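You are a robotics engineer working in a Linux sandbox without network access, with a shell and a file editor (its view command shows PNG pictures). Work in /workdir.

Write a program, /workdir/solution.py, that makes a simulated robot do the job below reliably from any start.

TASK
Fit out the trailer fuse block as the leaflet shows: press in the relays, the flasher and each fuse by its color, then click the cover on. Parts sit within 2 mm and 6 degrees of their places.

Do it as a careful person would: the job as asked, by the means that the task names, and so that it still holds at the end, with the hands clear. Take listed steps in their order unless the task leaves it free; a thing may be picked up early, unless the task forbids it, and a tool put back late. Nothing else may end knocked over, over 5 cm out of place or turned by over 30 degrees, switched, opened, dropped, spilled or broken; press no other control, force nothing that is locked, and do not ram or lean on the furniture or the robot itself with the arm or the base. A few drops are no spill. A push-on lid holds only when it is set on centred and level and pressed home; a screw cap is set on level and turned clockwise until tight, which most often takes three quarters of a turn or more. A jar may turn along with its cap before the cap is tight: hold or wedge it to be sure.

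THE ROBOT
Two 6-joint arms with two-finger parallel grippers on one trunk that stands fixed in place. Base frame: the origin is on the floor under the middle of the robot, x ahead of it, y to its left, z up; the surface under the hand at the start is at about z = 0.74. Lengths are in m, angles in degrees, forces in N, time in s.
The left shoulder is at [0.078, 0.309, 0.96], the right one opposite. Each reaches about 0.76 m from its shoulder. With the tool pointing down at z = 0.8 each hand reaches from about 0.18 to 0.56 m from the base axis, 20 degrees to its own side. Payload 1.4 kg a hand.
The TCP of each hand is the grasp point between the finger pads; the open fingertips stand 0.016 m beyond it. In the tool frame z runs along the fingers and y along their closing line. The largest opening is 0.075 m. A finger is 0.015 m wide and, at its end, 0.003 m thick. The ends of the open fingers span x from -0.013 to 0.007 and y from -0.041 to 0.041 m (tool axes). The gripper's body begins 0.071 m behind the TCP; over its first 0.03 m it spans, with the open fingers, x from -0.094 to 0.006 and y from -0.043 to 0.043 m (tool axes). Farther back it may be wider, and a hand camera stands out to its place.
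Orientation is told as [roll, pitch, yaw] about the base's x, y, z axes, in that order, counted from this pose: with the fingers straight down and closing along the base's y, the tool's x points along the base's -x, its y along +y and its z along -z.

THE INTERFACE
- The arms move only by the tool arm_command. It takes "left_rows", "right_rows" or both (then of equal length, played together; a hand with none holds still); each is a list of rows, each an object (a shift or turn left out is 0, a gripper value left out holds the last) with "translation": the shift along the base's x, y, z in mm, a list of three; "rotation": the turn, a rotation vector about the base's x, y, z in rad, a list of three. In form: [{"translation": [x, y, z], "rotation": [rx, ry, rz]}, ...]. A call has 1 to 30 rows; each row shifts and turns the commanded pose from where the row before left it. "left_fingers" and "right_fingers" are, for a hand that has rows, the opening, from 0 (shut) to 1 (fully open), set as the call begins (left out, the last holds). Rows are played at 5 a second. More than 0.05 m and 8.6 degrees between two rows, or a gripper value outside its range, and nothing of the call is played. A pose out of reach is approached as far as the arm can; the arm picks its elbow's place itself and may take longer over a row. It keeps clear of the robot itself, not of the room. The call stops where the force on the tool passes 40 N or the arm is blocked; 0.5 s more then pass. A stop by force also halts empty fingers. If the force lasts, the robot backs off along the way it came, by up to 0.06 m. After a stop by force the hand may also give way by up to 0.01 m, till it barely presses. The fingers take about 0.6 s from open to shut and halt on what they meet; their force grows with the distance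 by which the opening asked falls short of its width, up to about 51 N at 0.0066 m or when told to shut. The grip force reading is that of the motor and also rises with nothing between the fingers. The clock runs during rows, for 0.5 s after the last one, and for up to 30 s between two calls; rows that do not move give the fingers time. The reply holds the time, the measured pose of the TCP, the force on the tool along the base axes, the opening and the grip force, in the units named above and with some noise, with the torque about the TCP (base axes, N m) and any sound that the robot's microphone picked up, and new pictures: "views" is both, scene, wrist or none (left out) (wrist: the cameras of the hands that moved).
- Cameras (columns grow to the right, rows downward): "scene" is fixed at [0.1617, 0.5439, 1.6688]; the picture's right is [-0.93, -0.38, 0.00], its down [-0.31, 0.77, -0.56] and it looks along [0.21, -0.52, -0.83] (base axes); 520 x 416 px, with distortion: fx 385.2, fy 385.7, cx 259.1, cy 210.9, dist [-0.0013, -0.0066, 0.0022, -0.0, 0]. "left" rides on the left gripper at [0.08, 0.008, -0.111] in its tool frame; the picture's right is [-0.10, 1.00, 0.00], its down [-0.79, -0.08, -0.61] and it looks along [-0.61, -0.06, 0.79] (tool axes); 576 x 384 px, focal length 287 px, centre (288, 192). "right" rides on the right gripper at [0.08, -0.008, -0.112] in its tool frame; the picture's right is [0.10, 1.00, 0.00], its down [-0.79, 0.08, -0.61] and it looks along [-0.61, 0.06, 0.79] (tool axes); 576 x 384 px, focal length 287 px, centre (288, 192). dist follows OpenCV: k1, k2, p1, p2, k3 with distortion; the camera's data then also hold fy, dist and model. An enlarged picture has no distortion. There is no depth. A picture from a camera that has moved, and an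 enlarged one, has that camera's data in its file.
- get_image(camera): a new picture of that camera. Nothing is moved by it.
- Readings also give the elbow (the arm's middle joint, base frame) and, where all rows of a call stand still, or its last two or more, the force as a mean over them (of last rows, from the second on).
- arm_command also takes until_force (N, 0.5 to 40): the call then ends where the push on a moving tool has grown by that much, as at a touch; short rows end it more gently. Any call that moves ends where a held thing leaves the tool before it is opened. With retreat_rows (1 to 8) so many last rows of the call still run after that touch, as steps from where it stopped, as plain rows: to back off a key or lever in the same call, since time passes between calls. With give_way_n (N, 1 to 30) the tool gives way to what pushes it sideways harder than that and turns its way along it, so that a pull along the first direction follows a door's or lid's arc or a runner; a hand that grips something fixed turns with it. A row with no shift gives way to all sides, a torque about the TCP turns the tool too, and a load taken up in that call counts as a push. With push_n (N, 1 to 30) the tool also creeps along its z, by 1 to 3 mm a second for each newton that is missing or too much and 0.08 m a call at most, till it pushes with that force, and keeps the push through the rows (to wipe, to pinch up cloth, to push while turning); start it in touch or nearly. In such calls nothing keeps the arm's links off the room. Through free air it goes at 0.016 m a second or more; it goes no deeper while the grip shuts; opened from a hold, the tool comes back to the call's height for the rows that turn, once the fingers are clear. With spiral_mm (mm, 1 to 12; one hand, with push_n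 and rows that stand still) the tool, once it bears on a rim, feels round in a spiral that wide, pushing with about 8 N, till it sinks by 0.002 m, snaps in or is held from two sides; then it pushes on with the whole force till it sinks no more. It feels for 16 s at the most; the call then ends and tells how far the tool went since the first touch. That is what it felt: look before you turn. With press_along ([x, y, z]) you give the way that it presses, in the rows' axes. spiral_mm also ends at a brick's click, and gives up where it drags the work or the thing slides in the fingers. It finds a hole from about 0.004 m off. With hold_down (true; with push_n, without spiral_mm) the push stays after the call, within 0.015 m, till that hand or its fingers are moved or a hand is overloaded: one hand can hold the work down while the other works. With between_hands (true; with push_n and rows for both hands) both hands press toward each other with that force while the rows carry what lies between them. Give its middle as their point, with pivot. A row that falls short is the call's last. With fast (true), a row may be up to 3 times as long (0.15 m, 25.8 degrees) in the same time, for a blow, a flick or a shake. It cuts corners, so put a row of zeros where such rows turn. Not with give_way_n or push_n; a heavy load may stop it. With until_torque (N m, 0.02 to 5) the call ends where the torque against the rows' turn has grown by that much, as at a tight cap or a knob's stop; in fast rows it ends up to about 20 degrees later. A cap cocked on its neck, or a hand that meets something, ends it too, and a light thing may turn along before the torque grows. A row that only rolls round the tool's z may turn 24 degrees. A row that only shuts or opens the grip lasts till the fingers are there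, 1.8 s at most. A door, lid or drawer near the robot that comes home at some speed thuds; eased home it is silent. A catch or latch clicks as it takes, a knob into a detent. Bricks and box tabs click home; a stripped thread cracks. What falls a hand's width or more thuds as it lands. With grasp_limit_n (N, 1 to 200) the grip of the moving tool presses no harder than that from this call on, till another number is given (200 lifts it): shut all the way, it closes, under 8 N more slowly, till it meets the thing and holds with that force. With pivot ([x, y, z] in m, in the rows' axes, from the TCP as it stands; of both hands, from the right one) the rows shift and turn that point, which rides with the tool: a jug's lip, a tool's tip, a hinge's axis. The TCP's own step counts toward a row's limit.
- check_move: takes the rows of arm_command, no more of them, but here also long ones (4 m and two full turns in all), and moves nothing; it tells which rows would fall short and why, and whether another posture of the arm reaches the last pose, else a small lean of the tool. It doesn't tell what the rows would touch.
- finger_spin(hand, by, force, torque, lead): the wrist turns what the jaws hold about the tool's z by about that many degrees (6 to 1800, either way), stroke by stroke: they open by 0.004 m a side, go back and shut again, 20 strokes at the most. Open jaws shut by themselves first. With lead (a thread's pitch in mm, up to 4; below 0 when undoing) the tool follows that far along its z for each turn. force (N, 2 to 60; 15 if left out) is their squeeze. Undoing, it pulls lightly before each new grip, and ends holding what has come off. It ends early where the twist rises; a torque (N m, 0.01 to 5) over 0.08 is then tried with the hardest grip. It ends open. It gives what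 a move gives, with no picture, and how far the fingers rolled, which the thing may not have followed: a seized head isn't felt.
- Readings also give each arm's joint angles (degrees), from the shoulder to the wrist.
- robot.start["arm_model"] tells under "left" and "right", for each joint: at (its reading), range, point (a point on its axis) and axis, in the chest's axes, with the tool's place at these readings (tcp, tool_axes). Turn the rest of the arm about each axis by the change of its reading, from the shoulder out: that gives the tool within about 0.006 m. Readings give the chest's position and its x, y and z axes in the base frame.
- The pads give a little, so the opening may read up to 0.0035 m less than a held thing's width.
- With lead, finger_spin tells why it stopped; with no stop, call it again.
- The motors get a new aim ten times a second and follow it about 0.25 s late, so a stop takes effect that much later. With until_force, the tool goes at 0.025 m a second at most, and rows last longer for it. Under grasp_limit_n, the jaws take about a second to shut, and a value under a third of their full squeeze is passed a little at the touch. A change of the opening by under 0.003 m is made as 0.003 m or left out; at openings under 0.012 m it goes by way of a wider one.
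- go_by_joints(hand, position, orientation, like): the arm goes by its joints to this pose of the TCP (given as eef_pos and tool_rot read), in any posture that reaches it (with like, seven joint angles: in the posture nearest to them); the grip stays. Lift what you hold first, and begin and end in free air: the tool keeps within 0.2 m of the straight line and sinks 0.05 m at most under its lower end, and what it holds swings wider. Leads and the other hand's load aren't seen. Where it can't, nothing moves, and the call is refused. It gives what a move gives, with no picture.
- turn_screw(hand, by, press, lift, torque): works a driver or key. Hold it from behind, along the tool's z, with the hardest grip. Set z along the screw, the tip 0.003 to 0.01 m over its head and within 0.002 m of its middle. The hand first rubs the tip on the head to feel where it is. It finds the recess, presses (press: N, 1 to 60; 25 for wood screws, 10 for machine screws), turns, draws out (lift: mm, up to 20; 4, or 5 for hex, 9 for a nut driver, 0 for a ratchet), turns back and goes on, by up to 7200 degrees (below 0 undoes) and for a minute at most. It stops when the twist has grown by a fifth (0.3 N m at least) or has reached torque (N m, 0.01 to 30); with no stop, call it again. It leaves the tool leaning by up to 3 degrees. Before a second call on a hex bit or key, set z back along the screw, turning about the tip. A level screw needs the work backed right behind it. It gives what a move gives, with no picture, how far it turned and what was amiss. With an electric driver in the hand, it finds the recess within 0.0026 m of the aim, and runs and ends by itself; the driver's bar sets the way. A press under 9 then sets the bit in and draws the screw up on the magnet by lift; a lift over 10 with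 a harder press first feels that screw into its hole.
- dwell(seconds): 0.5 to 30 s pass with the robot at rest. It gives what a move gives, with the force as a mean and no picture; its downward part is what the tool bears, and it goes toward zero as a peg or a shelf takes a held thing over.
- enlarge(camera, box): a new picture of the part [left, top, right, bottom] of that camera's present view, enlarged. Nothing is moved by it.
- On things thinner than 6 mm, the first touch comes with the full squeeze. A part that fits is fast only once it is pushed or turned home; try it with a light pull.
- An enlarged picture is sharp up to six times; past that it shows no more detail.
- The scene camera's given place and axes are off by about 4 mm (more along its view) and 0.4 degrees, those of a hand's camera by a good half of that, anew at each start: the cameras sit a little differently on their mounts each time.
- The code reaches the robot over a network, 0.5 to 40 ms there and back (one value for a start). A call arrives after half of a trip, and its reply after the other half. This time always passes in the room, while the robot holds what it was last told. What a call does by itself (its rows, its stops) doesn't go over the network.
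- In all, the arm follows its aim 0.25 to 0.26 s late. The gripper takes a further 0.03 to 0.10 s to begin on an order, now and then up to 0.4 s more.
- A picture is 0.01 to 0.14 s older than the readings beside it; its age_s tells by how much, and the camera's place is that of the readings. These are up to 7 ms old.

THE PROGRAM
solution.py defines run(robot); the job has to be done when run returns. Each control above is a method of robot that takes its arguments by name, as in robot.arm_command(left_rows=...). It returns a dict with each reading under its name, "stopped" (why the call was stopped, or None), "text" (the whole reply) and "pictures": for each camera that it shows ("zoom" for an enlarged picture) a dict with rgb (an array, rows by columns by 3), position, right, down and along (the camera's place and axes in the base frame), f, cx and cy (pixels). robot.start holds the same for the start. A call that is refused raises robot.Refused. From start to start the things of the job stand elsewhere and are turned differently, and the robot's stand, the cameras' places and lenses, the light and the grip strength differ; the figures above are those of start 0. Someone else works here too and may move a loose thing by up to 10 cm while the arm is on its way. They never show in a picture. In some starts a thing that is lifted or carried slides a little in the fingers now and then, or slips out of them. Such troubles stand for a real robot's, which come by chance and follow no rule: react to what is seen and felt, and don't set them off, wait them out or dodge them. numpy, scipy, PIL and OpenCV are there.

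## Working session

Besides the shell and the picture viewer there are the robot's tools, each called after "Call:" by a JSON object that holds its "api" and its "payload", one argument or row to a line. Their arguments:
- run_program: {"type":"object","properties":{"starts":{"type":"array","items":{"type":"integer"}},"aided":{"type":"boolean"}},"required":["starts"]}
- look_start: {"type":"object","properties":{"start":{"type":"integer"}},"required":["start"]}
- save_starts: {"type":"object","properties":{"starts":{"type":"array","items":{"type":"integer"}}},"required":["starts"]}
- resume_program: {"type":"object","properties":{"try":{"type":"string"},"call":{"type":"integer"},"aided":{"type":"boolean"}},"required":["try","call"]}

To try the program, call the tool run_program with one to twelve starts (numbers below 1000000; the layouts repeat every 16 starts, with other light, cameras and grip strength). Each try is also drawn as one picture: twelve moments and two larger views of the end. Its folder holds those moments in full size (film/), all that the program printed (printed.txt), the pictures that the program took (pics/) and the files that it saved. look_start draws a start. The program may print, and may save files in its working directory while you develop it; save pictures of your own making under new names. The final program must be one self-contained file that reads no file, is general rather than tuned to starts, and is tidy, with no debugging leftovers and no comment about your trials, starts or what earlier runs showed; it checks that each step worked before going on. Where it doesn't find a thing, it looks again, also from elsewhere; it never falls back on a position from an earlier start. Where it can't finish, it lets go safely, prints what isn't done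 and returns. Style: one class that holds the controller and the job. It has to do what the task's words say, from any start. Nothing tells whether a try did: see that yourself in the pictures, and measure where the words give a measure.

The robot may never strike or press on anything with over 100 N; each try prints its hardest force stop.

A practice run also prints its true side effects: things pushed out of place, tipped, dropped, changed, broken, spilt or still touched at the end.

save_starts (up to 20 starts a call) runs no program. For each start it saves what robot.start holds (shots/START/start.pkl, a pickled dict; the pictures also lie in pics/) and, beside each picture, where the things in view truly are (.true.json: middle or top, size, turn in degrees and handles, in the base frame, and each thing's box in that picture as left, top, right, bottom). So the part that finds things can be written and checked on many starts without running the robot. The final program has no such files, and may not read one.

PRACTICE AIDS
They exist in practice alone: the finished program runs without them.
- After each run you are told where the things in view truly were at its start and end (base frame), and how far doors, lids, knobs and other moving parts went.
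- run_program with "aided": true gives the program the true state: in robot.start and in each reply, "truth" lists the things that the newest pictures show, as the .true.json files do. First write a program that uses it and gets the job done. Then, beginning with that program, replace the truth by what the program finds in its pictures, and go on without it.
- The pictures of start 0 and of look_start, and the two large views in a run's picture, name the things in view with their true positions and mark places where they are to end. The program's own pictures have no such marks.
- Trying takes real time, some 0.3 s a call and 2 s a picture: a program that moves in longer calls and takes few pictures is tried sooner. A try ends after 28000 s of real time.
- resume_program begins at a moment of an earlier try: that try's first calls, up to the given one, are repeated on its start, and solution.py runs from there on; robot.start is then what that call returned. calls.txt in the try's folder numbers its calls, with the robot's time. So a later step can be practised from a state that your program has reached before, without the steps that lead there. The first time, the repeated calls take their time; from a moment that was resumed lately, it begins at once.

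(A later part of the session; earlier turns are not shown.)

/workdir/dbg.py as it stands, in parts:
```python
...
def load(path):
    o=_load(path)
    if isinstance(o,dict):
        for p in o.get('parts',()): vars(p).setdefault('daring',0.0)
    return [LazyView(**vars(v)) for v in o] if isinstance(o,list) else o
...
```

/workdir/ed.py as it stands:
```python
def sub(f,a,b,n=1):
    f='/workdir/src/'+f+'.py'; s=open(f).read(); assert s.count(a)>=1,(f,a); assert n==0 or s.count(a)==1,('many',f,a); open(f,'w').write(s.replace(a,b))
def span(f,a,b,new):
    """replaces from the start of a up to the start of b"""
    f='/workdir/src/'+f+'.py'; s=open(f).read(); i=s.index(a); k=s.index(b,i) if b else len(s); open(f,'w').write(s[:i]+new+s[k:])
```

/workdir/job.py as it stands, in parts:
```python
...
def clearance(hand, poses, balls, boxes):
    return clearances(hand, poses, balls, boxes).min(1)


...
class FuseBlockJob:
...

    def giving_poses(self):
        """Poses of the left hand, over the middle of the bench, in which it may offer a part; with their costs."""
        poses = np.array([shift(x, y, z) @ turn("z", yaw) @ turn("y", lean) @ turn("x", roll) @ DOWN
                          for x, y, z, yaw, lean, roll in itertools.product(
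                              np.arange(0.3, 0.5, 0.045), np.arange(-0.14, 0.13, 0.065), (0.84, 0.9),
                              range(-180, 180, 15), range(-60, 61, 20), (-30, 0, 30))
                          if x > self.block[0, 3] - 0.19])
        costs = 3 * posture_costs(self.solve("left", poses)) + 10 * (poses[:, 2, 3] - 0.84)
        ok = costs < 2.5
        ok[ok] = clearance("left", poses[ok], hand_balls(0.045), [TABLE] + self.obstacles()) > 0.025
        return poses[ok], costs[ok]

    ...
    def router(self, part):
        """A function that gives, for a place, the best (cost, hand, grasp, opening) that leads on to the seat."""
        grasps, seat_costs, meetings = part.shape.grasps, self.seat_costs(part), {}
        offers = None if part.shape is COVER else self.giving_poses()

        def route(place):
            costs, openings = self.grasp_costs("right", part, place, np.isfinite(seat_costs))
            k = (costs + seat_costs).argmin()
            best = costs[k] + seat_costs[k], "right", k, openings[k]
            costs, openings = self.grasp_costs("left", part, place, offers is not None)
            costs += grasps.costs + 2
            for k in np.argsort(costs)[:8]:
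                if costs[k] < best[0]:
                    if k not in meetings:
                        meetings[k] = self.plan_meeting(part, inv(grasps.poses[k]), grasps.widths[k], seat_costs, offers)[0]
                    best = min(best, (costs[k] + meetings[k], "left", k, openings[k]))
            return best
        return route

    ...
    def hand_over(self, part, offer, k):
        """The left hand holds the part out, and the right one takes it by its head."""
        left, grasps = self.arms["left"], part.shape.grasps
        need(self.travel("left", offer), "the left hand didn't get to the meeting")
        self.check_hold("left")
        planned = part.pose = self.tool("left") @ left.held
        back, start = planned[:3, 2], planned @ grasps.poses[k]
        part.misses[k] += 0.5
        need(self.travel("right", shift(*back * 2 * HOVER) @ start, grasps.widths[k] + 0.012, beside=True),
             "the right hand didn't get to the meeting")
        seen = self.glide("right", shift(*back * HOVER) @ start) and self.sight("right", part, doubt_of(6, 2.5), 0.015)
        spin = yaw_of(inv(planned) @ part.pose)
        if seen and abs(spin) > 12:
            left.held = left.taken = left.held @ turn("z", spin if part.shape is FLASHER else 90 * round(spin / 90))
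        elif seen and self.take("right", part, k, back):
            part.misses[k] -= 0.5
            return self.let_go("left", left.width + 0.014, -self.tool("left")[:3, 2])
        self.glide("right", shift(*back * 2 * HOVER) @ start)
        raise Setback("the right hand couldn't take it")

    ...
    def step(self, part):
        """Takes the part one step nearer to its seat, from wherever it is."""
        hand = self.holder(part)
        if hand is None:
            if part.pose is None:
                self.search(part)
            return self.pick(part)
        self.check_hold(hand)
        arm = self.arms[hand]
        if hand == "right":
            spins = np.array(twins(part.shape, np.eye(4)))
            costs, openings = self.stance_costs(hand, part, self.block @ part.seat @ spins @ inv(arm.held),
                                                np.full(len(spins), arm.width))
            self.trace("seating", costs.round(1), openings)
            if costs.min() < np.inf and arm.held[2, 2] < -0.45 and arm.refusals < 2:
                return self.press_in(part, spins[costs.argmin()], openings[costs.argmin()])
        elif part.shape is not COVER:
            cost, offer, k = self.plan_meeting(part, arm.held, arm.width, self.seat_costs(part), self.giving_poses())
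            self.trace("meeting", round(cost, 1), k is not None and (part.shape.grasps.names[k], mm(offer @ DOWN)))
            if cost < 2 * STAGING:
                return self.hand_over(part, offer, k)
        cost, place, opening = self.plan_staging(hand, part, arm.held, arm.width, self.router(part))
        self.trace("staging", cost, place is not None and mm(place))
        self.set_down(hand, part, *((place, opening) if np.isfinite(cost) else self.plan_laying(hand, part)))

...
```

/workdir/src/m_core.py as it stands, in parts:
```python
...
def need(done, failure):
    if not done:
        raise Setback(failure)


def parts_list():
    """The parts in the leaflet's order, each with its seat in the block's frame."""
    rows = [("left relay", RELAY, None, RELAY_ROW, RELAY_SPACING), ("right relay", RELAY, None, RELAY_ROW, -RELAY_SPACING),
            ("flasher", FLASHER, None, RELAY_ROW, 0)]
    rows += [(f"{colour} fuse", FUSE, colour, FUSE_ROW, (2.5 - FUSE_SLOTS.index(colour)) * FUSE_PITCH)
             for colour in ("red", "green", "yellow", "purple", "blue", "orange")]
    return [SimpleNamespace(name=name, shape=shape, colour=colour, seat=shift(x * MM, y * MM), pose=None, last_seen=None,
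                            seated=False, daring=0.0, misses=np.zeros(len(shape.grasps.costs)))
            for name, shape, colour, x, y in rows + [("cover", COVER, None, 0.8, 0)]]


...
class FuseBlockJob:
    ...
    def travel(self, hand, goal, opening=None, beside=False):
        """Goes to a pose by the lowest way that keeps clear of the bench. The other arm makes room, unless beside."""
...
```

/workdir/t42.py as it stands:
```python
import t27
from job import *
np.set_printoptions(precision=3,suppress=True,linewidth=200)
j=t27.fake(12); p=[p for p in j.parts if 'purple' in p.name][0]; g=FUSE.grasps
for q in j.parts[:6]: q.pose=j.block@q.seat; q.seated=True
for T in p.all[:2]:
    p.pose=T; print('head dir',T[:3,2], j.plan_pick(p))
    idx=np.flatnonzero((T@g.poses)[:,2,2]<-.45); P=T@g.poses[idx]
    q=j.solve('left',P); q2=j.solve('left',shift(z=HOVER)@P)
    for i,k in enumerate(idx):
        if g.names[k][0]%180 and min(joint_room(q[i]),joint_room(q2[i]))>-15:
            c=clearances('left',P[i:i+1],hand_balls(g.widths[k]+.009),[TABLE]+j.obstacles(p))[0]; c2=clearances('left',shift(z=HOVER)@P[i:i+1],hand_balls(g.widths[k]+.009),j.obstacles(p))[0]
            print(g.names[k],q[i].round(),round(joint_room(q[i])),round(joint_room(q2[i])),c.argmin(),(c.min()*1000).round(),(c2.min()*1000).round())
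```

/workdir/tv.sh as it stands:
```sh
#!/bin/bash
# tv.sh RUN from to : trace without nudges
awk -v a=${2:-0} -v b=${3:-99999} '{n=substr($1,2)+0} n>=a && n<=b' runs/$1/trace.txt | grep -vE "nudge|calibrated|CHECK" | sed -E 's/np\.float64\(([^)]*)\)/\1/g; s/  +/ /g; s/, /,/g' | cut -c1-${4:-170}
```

```bash
cd /workdir && export OMP_NUM_THREADS=1 && python3 - <<'E'
from ed import *
sub('p_plan','def giving_poses(self):','def giving_poses(self, part):')
sub('p_plan','''        ok = costs < 2.5
        ok[ok] = clearance("left"''','''        costs += sum(3 * np.exp(-(((poses - failed) * [1, 1, 1, 10]) ** 2).sum((1, 2))) for failed in part.failed_offers)
        ok = costs < 2.5
        ok[ok] = clearance("left"''')
sub('p_plan','else self.giving_poses()','else self.giving_poses(part)')
sub('r_run','self.giving_poses())','self.giving_poses(part))')
sub('m_core','''seated=False, daring=0.0, misses''','''seated=False, daring=0.0, failed_offers=[], misses''')
sub('q_act','''        need(self.travel("left", offer), "the left''','''        part.failed_offers.append(offer)
        need(self.travel("left", offer), "the left''')
sub('q_act','''            part.misses[k] -= 0.5
''','''            part.misses[k] -= 0.5
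            part.failed_offers.pop()
''')
E
sed -i "s/vars(p).setdefault('daring',0.0)/vars(p).setdefault('daring',0.0); vars(p).setdefault('failed_offers',[])/" dbg.py; ./build.sh; grep -n "giving_poses" t27.py t42.py mock.py; ./tv.sh 027_start73 255 500 170 | grep -v nudge | head -150
```

```text
#256 t321.6 sight flasher right (0.6,[2.3,1.9,2.9,-0.2,1.0,-2.3])
#258 t323.4 sight flasher right (0.63,[0.1,1.0,0.9,-0.3,0.5,-0.1])
#259 t324.2 approach right 0.028 [1.3 1.7 4. ]
#260 t325.0 approach right 0.022 [0. 2.1 3.2]
#261 t325.7 approach right 0.022 [-0. 1.4 2.8]
#262 t325.7 sight flasher right (0.65,[-1.2,-2.9,-0.1,-0.0,0.0,2.1])
#263 t326.5 approach right 0.028 [ 0. -2.3 -6.6]
#264 t327.3 approach right 0.022 [1.1 3. 6.3]
#265 t328.0 approach right 0.022 [-1. 1. 0.2]
#266 t328.0 sight flasher right (0.69,[0.0,-1.2,-0.4,-0.5,0.1,-0.3])
#267 t328.9 approach right 0.016 [ 0.4 -0.7 -0.9]
#268 t329.8 approach right 0.011 [-0.2 -0.5 -1.7]
#269 t330.5 approach right 0.005 [0.3 0.2 0.7]
#270 t331.2 approach right 0 [-0.7 -0.5 -1.8]
#271 t332.0 approach right 0 [ 0.8 -0.4 -0.6]
#272 t333.1 shut right 0.0287 off [0.2,0.6,-0.8,0.1,-0.1,-0.1]
#277 t336.8 hold right (0.63,[-0.9,0.0,17.1,-0.9,0.3,-2.3]) (0.65,[-1.1,0.0,17.5,0.6,-0.2,-0.0])
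#277 t336.8 seating [0.1 inf] [0.044 0. ]
#277 t336.8 travel right [ 0.614 -0.274 0.847] ways 3 rows 15 spare 0.009 0.022 True
#277 t336.8 travel left [0.24 0.46 0.96] ways 1 rows 11 spare 0.017 0.013 True
#280 t345.2 marks 1 (50,50) 52
#280 t345.2 seat [0.1,3.8,-1.2,-0.0,0.1,0.2]
#281 t345.2 hold right (0.72,[-1.1,0.0,17.4,0.2,-0.2,-0.5]) (0.73,[-1.2,0.1,17.6,0.2,-0.5,-0.6])
#284 t347.7 pins 0.014 [ 0.8 -1.6 13.8]
#285 t347.7 marks 2 (80,72) 90
#285 t347.7 seat [1.3,-4.8,0.3,0.1,-0.2,-0.2]
#286 t348.5 pins 0.009 [ 1.3 -1.3 11.7]
#287 t349.2 pins 0.005 [-1.4 -1.3 3.4]
#288 t349.2 marks 1 (97,73) 119
#288 t349.2 seat [-1.5,1.4,-1.2,-0.1,0.2,-0.2]
#289 t350.1 pins 0.002 [ 1.1 -0.8 2.4]
#290 t350.9 pins -0.001 [ 1.9 -0.8 1.3]
#291 t351.6 pins -0.004 [ 1.7 -0.4 0.9]
#292 t352.6 push 4 0.0 [-3.3 -0.2 8.5] 0.0287 False
#293 t353.5 push 7 0.0 [-0.8 0. 10.5] 0.0287 False
#294 t353.5 marks 2 (97,66) 105
#294 t353.5 seat [-1.0,0.2,-1.8,-0.0,0.3,0.3]
#295 t353.5 hold right (0.69,[-1.0,0.1,17.4,-1.4,-0.1,-2.7]) (0.69,[-1.2,0.1,17.5,-0.8,-0.3,-1.9])
#295 t353.5 entered? [1.2 0.1 0.4]
#298 t356.1 hold right (0.72,[-0.6,0.0,15.6,0.4,-0.3,0.7]) (0.73,[-0.6,0.0,15.6,0.2,-0.4,0.5])
#299 t357.0 pins 0.014 [-1.4 -0.1 11.9]
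#300 t357.0 marks 1 (90,74) 97
#300 t357.0 seat [0.9,-0.4,2.9,-0.1,-0.3,-0.2]
#301 t357.8 pins 0.009 [1.1 1.2 9.8]
#302 t358.5 pins 0.005 [ 0.4 -0.4 4. ]
#303 t358.5 marks 1 (94,71) 107
#303 t358.5 seat [0.7,-1.9,-1.1,-0.1,-0.1,-0.0]
#304 t359.3 pins 0.002 [0.2 0.5 1.4]
#305 t360.1 pins -0.001 [0.4 0.4 0.9]
#306 t360.8 pins -0.004 [0.7 0.2 0.9]
#307 t361.8 push 4 0.0 [-0.1 -0.6 8.5] 0.0287 False
#308 t362.7 push 7 0.0 [ 0.8 0.6 14.2] 0.0287 False
#309 t362.7 marks 1 (101,66) 125
#309 t362.7 seat [-1.4,1.7,-1.6,0.1,0.4,0.1]
#310 t362.7 hold right (0.69,[-0.5,0.0,15.6,0.2,-0.3,0.7]) (0.68,[-0.5,-0.0,15.5,-0.1,-0.3,0.5])
#310 t362.7 entered? [ 0.7 -1.2 0.3]
#313 t365.3 hold right (0.74,[-0.5,-0.0,15.5,0.1,0.0,0.0]) (0.73,[-0.4,-0.0,15.4,0.2,0.2,0.2])
#314 t366.2 pins 0.014 [-3.3 0.2 12.4]
#315 t366.2 marks 1 (98,74) 108
#315 t366.2 seat [-0.3,0.9,1.9,-0.0,-0.2,0.0]
#316 t367.2 pins 0.009 [-1.3 0.3 9.2]
#317 t368.1 pins 0.005 [0.9 0.3 4.1]
#318 t368.1 marks 1 (99,71) 107
#318 t368.1 seat [1.6,-1.2,-0.3,-0.1,0.0,-0.0]
#319 t368.9 pins 0.002 [5.5 0.5 6.1]
#320 t369.7 pins 0.014 [-2.4 -1.7 10.7]
#321 t369.7 marks 1 (116,72) 140
#321 t369.7 seat [1.0,0.1,5.7,0.2,-0.4,-0.1]
#322 t370.6 pins 0.009 [ 0. -1.1 10.1]
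#323 t371.3 pins 0.005 [-2. 0.6 2.2]
#324 t371.3 marks 2 (88,73) 109
#324 t371.3 seat [-1.9,-0.0,-6.3,-0.1,0.2,0.1]
#325 t372.1 pins 0.002 [-0.8 0.7 1.8]
#326 t372.9 pins -0.001 [1.1 0.2 1.3]
#327 t373.6 pins -0.004 [ 1.4 -0.3 1.1]
#328 t374.6 push 4 0.0 [-1.5 0. 8.5] 0.0287 False
#329 t375.5 push 7 0.0 [-0.9 -0.5 10.3] 0.0287 False
#330 t375.5 marks 1 (106,67) 124
#330 t375.5 seat [-0.7,0.4,-1.2,0.0,0.3,0.1]
#331 t375.5 hold right (0.7,[-0.5,-0.1,15.5,-0.8,0.0,-1.4]) (0.71,[-0.4,-0.1,15.4,-0.7,0.2,-1.3])
#331 t375.5 entered? [-0.4 0.3 0.1]
#334 t378.1 hold right (0.73,[-0.7,0.0,15.9,0.4,0.0,0.9]) (0.73,[-0.6,0.0,15.9,-0.1,0.1,0.0])
#335 t379.3 pins 0.014 [-0.4 -0.4 13.5]
#336 t379.3 marks 1 (71,71) 79
#336 t379.3 seat [0.7,-0.6,-0.3,0.0,0.1,-0.2]
#337 t380.1 pins 0.009 [-0.2 0.2 8. ]
#338 t380.8 pins 0.005 [-0.3 0.2 3.6]
#339 t380.8 marks 1 (97,69) 106
#339 t380.8 seat [0.1,0.2,1.8,0.0,-0.3,0.0]
#340 t381.6 pins 0.002 [-0.1 -0.1 1.6]
#341 t382.4 pins -0.001 [-0.2 -0.2 1. ]
#342 t383.1 pins -0.004 [-0.2 -0.2 0.7]
#343 t384.0 push 4 0.0 [-1.3 -0.4 7.1] 0.0284 False
#344 t385.0 push 7 0.0 [-4. -1. 11.1] 0.0284 False
#345 t385.0 marks 2 (94,64) 105
#345 t385.0 seat [-1.2,-0.3,-1.8,0.1,0.2,-0.1]
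#346 t385.0 hold right (0.66,[-0.6,0.1,15.8,1.0,0.1,2.1]) (0.65,[-0.6,0.0,15.8,0.3,0.2,1.5])
#346 t385.0 entered? [ 0.5 -0.2 0.4]
#349 t387.5 hold right (0.74,[-0.5,-0.0,15.5,0.4,-0.0,0.3]) (0.74,[-0.4,-0.0,15.4,-0.2,0.0,-0.8])
#350 t388.4 pins 0.014 [-5.3 -1.9 14.1]
#351 t388.4 marks 1 (114,75) 119
#351 t388.4 seat [1.2,-0.7,2.5,-0.1,-0.4,0.3]
#352 t389.3 pins 0.009 [ 0.2 -1.2 10.1]
#353 t390.0 pins 0.005 [0.2 0.5 3.4]
#354 t390.0 marks 1 (108,68) 126
#354 t390.0 seat [0.5,1.1,-0.7,0.1,0.2,-0.2]
#355 t390.8 pins 0.002 [0.4 0.1 1.3]
#356 t391.6 pins -0.001 [1.1 0.2 1.4]
#357 t392.3 pins -0.004 [1.4 0.2 1.3]
#358 t393.2 push 4 0.0 [-2.2 -0.5 7.8] 0.0284 False
#359 t394.1 push 7 0.0 [ 0.2 -0.5 12.5] 0.0284 False
#360 t394.1 marks 1 (110,65) 129
#360 t394.1 seat [-1.4,-0.9,-1.4,-0.2,0.2,0.0]
#361 t394.1 hold right (0.68,[-0.5,-0.1,15.5,-1.1,-0.1,-1.9]) (0.68,[-0.4,-0.1,15.4,-1.1,0.0,-1.8])
#361 t394.1 entered? [-0.7 0.3 0.4]
#364 t396.7 hold right (0.73,[-0.4,0.0,15.3,0.5,0.1,0.7]) (0.74,[-0.3,0.0,15.2,0.6,0.3,0.9])
#365 t397.6 pins 0.014 [ 1.6 2.9 17.3]
#366 t397.6 marks 1 (63,63) 68
#366 t397.6 seat [2.2,1.2,1.1,-0.1,-0.3,-0.2]
#367 t398.4 pins 0.009 [-0.6 1.3 5.7]
#368 t399.1 pins 0.005 [ 6.9 -0.3 6.3]
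#369 t399.1 marks 1 (68,68) 72
#369 t399.1 seat [0.3,-0.4,2.6,0.2,-0.1,0.2]
#370 t399.9 pins 0.002 [ 2. -0.8 1.4]
#371 t400.7 pins 0.014 [-2.2 1.4 11.1]
#372 t400.7 marks 1 (81,75) 94
#372 t400.7 seat [-1.1,0.5,1.7,-0.0,-0.2,0.2]
#373 t401.5 pins 0.009 [-0.8 1.1 11.7]
#374 t402.3 pins 0.005 [-0.7 -1.3 4.7]
#375 t402.3 marks 2 (81,75) 87
#375 t402.3 seat [-0.3,-0.5,-4.1,-0.0,0.2,-0.0]
#376 t403.1 pins 0.002 [-0. -0.7 1.3]
#377 t403.8 pins -0.001 [0.9 0. 1.2]
#378 t404.6 pins -0.004 [1.2 0.1 1.2]
#379 t405.5 push 4 0.0 [-0.4 0.6 9.9] 0.0284 False
#380 t406.4 push 7 0.0 [ 0.6 -0.7 13.7] 0.0284 False
#381 t406.4 marks 1 (93,69) 114
#381 t406.4 seat [-0.8,-0.9,-0.6,-0.1,0.2,-0.0]
#382 t406.4 hold right (0.68,[-0.4,-0.0,15.3,-0.2,0.3,-0.4]) (0.68,[-0.3,-0.0,15.1,-0.1,0.6,-0.3])
#382 t406.4 entered? [ 3.2 -0.3 0.3]
#385 t408.9 hold right (0.72,[-0.5,0.0,15.6,0.1,0.1,0.2]) (0.73,[-0.5,0.0,15.5,1.1,0.2,1.5])
#385 t408.9 SETBACK flasher it doesn't go in
#386 t408.9 hold right (0.72,[-0.5,-0.0,15.6,0.2,0.1,0.2]) (0.73,[-0.4,-0.0,15.5,0.6,0.2,0.7])
#386 t408.9 seating [0.1 inf] [0.044 0. ]
#386 t408.9 travel right [ 0.614 -0.274 0.848] ways 1 rows 1 spare 0.012 0.009 True
#388 t410.6 marks 1 (63,63) 70
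#388 t410.6 seat [2.4,0.3,7.3,-0.1,-0.3,0.0]
#389 t410.6 hold right (0.7,[-0.5,0.0,15.6,1.3,0.1,1.6]) (0.7,[-0.5,0.0,15.5,1.4,0.2,1.3])
#392 t413.1 pins 0.014 [ 0.5 -0.3 12.1]
#393 t413.1 marks 1 (52,52) 85
```

```bash
cd /workdir && ls runs/027_start73; cat src/d_parts.py; grep -n "flasher" runs/027_start73/trace.txt | cut -c1-200 | head -40; ./tv.sh 027_start73 490 560 170 | grep -v "nudge\|approach" | head -70
```

```text
printed.txt
solution.py
state_bench.pkl
state_cal.pkl
state_flasher.pkl
state_left.pkl
state_red.pkl
state_right.pkl
trace.txt

# ---------------------------------------------------------------- the parts
# A part's frame is the block's when it is seated, with its origin in the middle of the body's underside.

def slab(half_x, half_y, low, high, bevel=0.0, x=0.0):
    """The corners, in mm, of a box with bevelled edges."""
    half = np.array([half_x, half_y, (high - low) / 2])
    return [(x, 0, (high + low) / 2) + signs * (half - bevel * cut)
            for signs in itertools.product((-1, 1), repeat=3) for cut in 1 - np.eye(3)]


def drum(*levels):
    return [(r * np.cos(a), r * np.sin(a), z) for r, z in levels for a in np.arange(32) * np.pi / 16]


def blade(x, y, width, length, crosswise=False):
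    corners = [(s * (width / 2 - cut), t * 0.5, z) for cut, z in ((0, 0), (0, 1.8 - length), (1.45, -length))
               for s in (-1, 1) for t in (-1, 1)]
    return [(x + (b if crosswise else a), y + (a if crosswise else b), z) for a, b, z in corners]


def planes_of(corners):
    return np.unique(ConvexHull(np.array(corners) * MM).equations.round(6), axis=0)


def solids(pieces, spacing=1.5):
    """A shape of convex pieces (material, corners in mm): their planes, and points along their edges."""
    rows, planes = [], []
    for index, (_, corners) in enumerate(pieces):
        hull = ConvexHull(np.unique(np.round(corners, 4), axis=0) * MM)
        planes.append(planes_of(corners))
        for face, corner in itertools.product(range(len(hull.simplices)), range(3)):
            other = hull.neighbors[face, corner]
            first, second = hull.equations[[face, other], :3]
            if other > face and first @ second < 0.9995:
                a, b = hull.points[np.delete(hull.simplices[face], corner)]
                count = int(np.linalg.norm(b - a) / (spacing * MM) + 0.3)
                rows += [np.r_[a + (b - a) * (k + 0.5) / count, unit(b - a), first, second, index] for k in range(count)]
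    rows, corners = np.array(rows), np.vstack([corners for _, corners in pieces]) * MM
    extreme = (corners @ np.array(list(itertools.product((-1, 0.01, 1), repeat=3))).T).argmax(0)
    return SimpleNamespace(points=rows[:, :3], tangents=rows[:, 3:6], faces=rows[:, 6:12].reshape(-1, 2, 3),
                           piece=rows[:, 12].astype(int), planes=planes, pieces=pieces,
                           material=np.array([material for material, _ in pieces]),
                           corners=corners, hull=corners[np.unique(extreme)], pins=-corners[:, 2].min(),
                           middle=np.array([0, 0, corners[:, 2].max() / 2]))


FUSE = solids([("colour", slab(14.5, 4.05, 0, 19.7, 0.6)), ("colour", slab(14.55, 4.45, 18.5, 21.65, 0.6))]
              + [("blade", blade(x, 0, 8.1, 12.5)) for x in (-8.15, 8.15)])
RELAY = solids([("black", slab(14, 14, 0, 26.1, 1.35)), ("white", slab(1.9, 11.8, 26.1, 26.6, x=-10.0)),
                ("blade", blade(8, 0, 6.45, 10.9, True))]
               + [("blade", blade(x, y, 6.45, 10.9)) for x, y in ((-1, -8.4), (-1, 8.4), (-7, 0))])
FLASHER = solids([("black", drum((15.2, 0), (15.2, 3.1))), ("can", drum((15, 3.1), (15, 27), (12, 30)))]
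                 + [("blade", blade(0, y, 6.45, 10.9)) for y in (-6, 6)])
COVER = solids([("glass", slab(55.5, 108.5, -13, 37)), ("black", slab(6.6, 29.8, 37, 59, 1.4))], spacing=3)


def body_of(shape):
    """The planes of a part's largest piece."""
    return shape.planes[int(shape is FLASHER)]


def pierced(planes, points, towards):
    """Whether the rays from the points in the given directions pass through the convex piece."""
    height, rate = points @ planes[:, :3].T + planes[:, 3], towards @ planes[:, :3].T
    meet = -height / np.where(abs(rate) < 1e-9, 1e-9, rate)
    return np.where(rate < 0, meet, 0).max(1) < np.where(rate >= 0, meet, 9).min(1)


def outline(shape, eye, screens=()):
    """The points of the shape's outline that an eye sees, with the edge's direction and its outward normal.

    All is in the shape's frame; screens are the planes of other convex things that may hide it."""
    towards = unit(eye - shape.points)
    facing = (shape.faces * towards[:, None]).sum(2) > 0
    index = np.flatnonzero(facing[:, 0] != facing[:, 1])
    points, tangents, towards, piece = shape.points[index], shape.tangents[index], towards[index], shape.piece[index]
    normals = unit(np.cross(tangents, towards))
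    normals *= np.sign((normals * shape.faces[index].sum(1)).sum(1))[:, None]
    beside, seen = points + normals * 0.3 * MM, np.linalg.norm(np.cross(tangents, towards), axis=1) > 0.3
    for k, planes in enumerate(shape.planes):
        alike = (shape.material[piece] == shape.material[k]) & (piece != k)
        seen &= ~(pierced(planes, points + towards * MM, towards) & (piece != k))
        seen &= ~(pierced(planes, beside + towards * 0.1, -towards) & alike)
    for planes in screens:
        seen &= ~pierced(planes, points + towards * MM, towards)
    return SimpleNamespace(points=points[seen], tangents=tangents[seen], normals=normals[seen], piece=piece[seen],
                           material=shape.material[piece[seen]])


FINGERS = {side: planes_of([(x, side * y, z) for z, front, back, thick in ((16, 5.1, -6.5, 3), (-55, 10, -85, 18))
                            for x in (front, back) for y in (0, thick)]) for side in (-1, 1)}
GRIPPER = planes_of(slab(54, 54, -110, -56, x=-42))
SOCKET = planes_of(slab(40, 40, -20, -0.3))
62:#108 t165.4 identify flasher right [ 0.416 -0.307  0.758] (np.float64(0.63), [413.6, -302.4, 756.2, 94.7, 19.5, 57.6])
197:#201 t247.8 plan flasher 10.2 right 728 [255.  90.   6.   7.   0.] 0.044
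199:#203 t254.2 sight flasher right (np.float64(0.67), [-0.1, 0.3, -0.2, 0.9, -0.2, -0.2])
201:#205 t256.3 sight flasher right (np.float64(0.67), [-0.4, 0.3, 0.5, 0.1, -0.2, 0.0])
206:#208 t257.9 sight flasher right (np.float64(0.66), [-0.1, -0.3, 0.1, -0.1, 0.0, -0.3])
236:#230 t284.5 plan flasher 3.7 left 265 [ 90. -90.  -6.   7.   0.] 0.044
239:#234 t296.4 sight flasher left (np.float64(0.6), [-10.2, -1.7, 0.1, 1.4, 0.4, 2.3])
241:#236 t298.5 sight flasher left (np.float64(0.64), [-4.4, -2.1, 3.7, 0.1, 0.5, 2.0])
246:#239 t300.1 sight flasher left (np.float64(0.63), [5.2, 1.1, -2.9, 0.1, -0.1, 1.6])
253:#243 t302.4 sight flasher left (np.float64(0.7), [-0.8, 0.5, -0.8, 0.0, -0.3, 0.4])
270:#256 t321.6 sight flasher right (np.float64(0.6), [2.3, 1.9, 2.9, -0.2, 1.0, -2.3])
271:#258 t323.4 sight flasher right (np.float64(0.63), [0.1, 1.0, 0.9, -0.3, 0.5, -0.1])
278:#262 t325.7 sight flasher right (np.float64(0.65), [-1.2, -2.9, -0.1, -0.0, 0.0, 2.1])
285:#266 t328.0 sight flasher right (np.float64(0.69), [0.0, -1.2, -0.4, -0.5, 0.1, -0.3])
469:#385 t408.9 SETBACK flasher it doesn't go in
640:#493 t475.4 SETBACK flasher it doesn't go in
657:#506 t490.2 plan flasher 0.3 right 950 [345.  30.   0.  11.   0.] 0.044
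659:#508 t492.9 sight flasher right (np.float64(0.22), [-25.6, 15.8, -3.5, 0.9, -0.3, 88.0])
663:#512 t503.9 identify flasher left [0.392 0.115 0.758] (np.float64(0.56), [392.4, 119.8, 753.6, 85.8, -29.6, 4.8])
664:#512 t503.9 SETBACK flasher it isn't where it was seen
665:#512 t503.9 plan flasher 4.1 left 181 [  60. -100.   -6.    7.    0.] 0.044
667:#514 t510.1 sight flasher left (np.float64(0.7), [0.2, -2.3, 0.5, 1.3, 0.1, -46.0])
669:#514 t510.1 plan flasher 3.8 left 347 [120. -90.  -6.   7.   0.] 0.044
671:#516 t514.6 sight flasher left (np.float64(0.75), [0.1, -0.3, 0.4, 1.4, 1.0, -5.1])
673:#518 t517.4 sight flasher left (np.float64(0.79), [0.2, -0.0, -0.2, 0.5, 0.1, 1.4])
678:#521 t518.9 sight flasher left (np.float64(0.77), [-0.1, -2.3, -0.0, 0.2, 0.1, -0.3])
695:#534 t535.8 sight flasher right (np.float64(0.6), [0.2, 5.3, 5.1, 0.6, 2.2, -3.5])
696:#536 t537.5 sight flasher right (np.float64(0.67), [-0.2, -0.2, 0.2, -0.4, 0.2, -2.3])
703:#540 t539.8 sight flasher right (np.float64(0.52), [0.4, 3.7, 1.2, 0.1, 0.2, -1.8])
756:#580 t574.4 seated? flasher (np.float64(0.66), [0.0, 0.2, 0.1, -0.6, 0.6, 0.0])
757:#580 t574.4 CHECKPOINT flasher
#490 t472.8 hold right (0.66,[-0.2,-0.1,15.1,0.2,0.2,-0.0]) (0.66,[-0.2,-0.0,15.0,1.1,0.4,1.9])
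#490 t472.8 entered? [ 1.2 -0.6 0.3]
#493 t475.4 hold right (0.69,[-0.4,0.0,15.4,0.7,0.1,0.6]) (0.69,[-0.4,0.0,15.3,1.0,0.3,0.7])
#493 t475.4 SETBACK flasher it doesn't go in
#494 t475.4 hold right (0.67,[-0.5,-0.0,15.5,0.8,0.1,0.6]) (0.75,[-0.7,-0.5,15.6,-13.3,-0.2,-23.4])
#494 t475.4 seating [0.2 inf] [0.044 0. ]
#494 t475.4 staging inf [404.3,144.9,755.0,80.9,46.7,-46.7]
#494 t475.4 travel right [0.399 0.12 0.819] ways 3 rows 16 spare 0.002 0.002 True
#496 t481.2 hold right (0.78,[-0.8,0.0,16.2,0.5,0.0,0.6]) (0.78,[-0.8,0.0,16.2,0.5,-0.0,0.6])
#498 t483.5 lower 0.01 0.0093
#499 t484.3 lower 0.007 0.0061
#500 t485.0 lower 0.004 0.0043
#501 t485.7 lower 0.001 0.0044
#502 t486.5 lower -0.002 0.004
#506 t490.2 plan flasher 0.3 right 950 [345. 30. 0. 11. 0.] 0.044
#506 t490.2 travel right [0.402 0.122 0.82 ] ways 1 rows 3 spare 0.002 0.022 True
#508 t492.9 sight flasher right (0.22,[-25.6,15.8,-3.5,0.9,-0.3,88.0])
#508 t492.9 fresh (0.01,[-0.5,25.9,2.9,69.5,-68.0,24.7])
#508 t492.9 travel left [0.414 0.128 0.858] ways 1 rows 12 spare 0.024 0.022 True
#508 t492.9 travel right [ 0.24 -0.46 0.96] ways 1 rows 22 spare 0.006 0.022 True
#512 t503.9 identify flasher left [0.392 0.115 0.758] (0.56,[392.4,119.8,753.6,85.8,-29.6,4.8])
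#512 t503.9 SETBACK flasher it isn't where it was seen
#512 t503.9 plan flasher 4.1 left 181 [ 60. -100. -6. 7. 0.] 0.044
#512 t503.9 travel left [0.392 0.115 0.81 ] ways 1 rows 11 spare 0.002 0.006 True
#514 t510.1 sight flasher left (0.7,[0.2,-2.3,0.5,1.3,0.1,-46.0])
#514 t510.1 fresh (0.71,[0.0,-2.2,0.5,0.9,-1.6,129.0])
#514 t510.1 plan flasher 3.8 left 347 [120. -90. -6. 7. 0.] 0.044
#514 t510.1 travel left [0.39 0.112 0.81 ] ways 1 rows 3 spare 0.002 0.005 True
#516 t514.6 sight flasher left (0.75,[0.1,-0.3,0.4,1.4,1.0,-5.1])
#516 t514.6 fresh (0.75,[0.0,-0.3,0.4,1.9,-2.1,173.8])
#518 t517.4 sight flasher left (0.79,[0.2,-0.0,-0.2,0.5,0.1,1.4])
#521 t518.9 sight flasher left (0.77,[-0.1,-2.3,-0.0,0.2,0.1,-0.3])
#526 t523.1 shut left 0.0299 off [-0.1,-1.4,-0.4,0.1,-0.0,-0.1]
#528 t525.2 rise 0.0419 [ 0.1 -1.4 -1.7] 0.0299
#529 t525.2 hold left (0.59,[-0.8,-0.6,14.4,1.8,0.3,-1.7]) (0.66,[-0.7,-0.5,14.2,1.9,-0.2,-2.7])
#529 t525.2 meeting 1.6 (array([30.,30.,0.,11.,0.]),[480.0,120.0,840.0,-43.1,26.0,52.7])
#529 t525.2 travel left [0.48 0.12 0.84] ways 1 rows 8 spare 0.002 -0.002 True
#531 t529.2 hold left (0.68,[-0.7,-0.6,14.5,1.5,0.6,-1.9]) (0.75,[-0.7,-0.4,14.3,-0.1,0.3,-2.6])
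#531 t529.2 travel right [0.418 0.06 0.9 ] ways 1 rows 19 spare 0.020 0.022 True
#534 t535.8 sight flasher right (0.6,[0.2,5.3,5.1,0.6,2.2,-3.5])
#536 t537.5 sight flasher right (0.67,[-0.2,-0.2,0.2,-0.4,0.2,-2.3])
#540 t539.8 sight flasher right (0.52,[0.4,3.7,1.2,0.1,0.2,-1.8])
#546 t544.7 shut right 0.0287 off [0.6,-0.1,0.1,-0.5,0.2,0.1]
#551 t548.6 hold right (0.66,[-0.5,0.3,17.4,-3.2,0.7,-5.7]) (0.67,[-0.6,0.3,17.6,-3.3,0.8,-5.7])
#551 t548.6 seating [0.1 inf] [0.044 0. ]
#551 t548.6 travel right [ 0.614 -0.278 0.849] ways 3 rows 14 spare 0.009 0.022 True
#551 t548.6 travel left [0.24 0.46 0.96] ways 1 rows 11 spare 0.015 0.011 True
#554 t556.8 marks 1 (115,76) 118
#554 t556.8 seat [0.0,3.5,-0.9,-0.1,0.1,0.3]
#555 t556.8 hold right (0.7,[-0.7,0.3,17.6,-3.8,0.4,-6.1]) (0.7,[-0.8,0.3,17.8,-3.9,0.3,-6.1])
#558 t559.2 pins 0.014 [ 0.5 0.4 14.9]
#559 t559.2 marks 1 (114,77) 122
#559 t559.2 seat [0.4,-3.5,-0.8,-0.1,0.1,-0.3]
#560 t560.0 pins 0.009 [ 0.2 0. 11.2]
```

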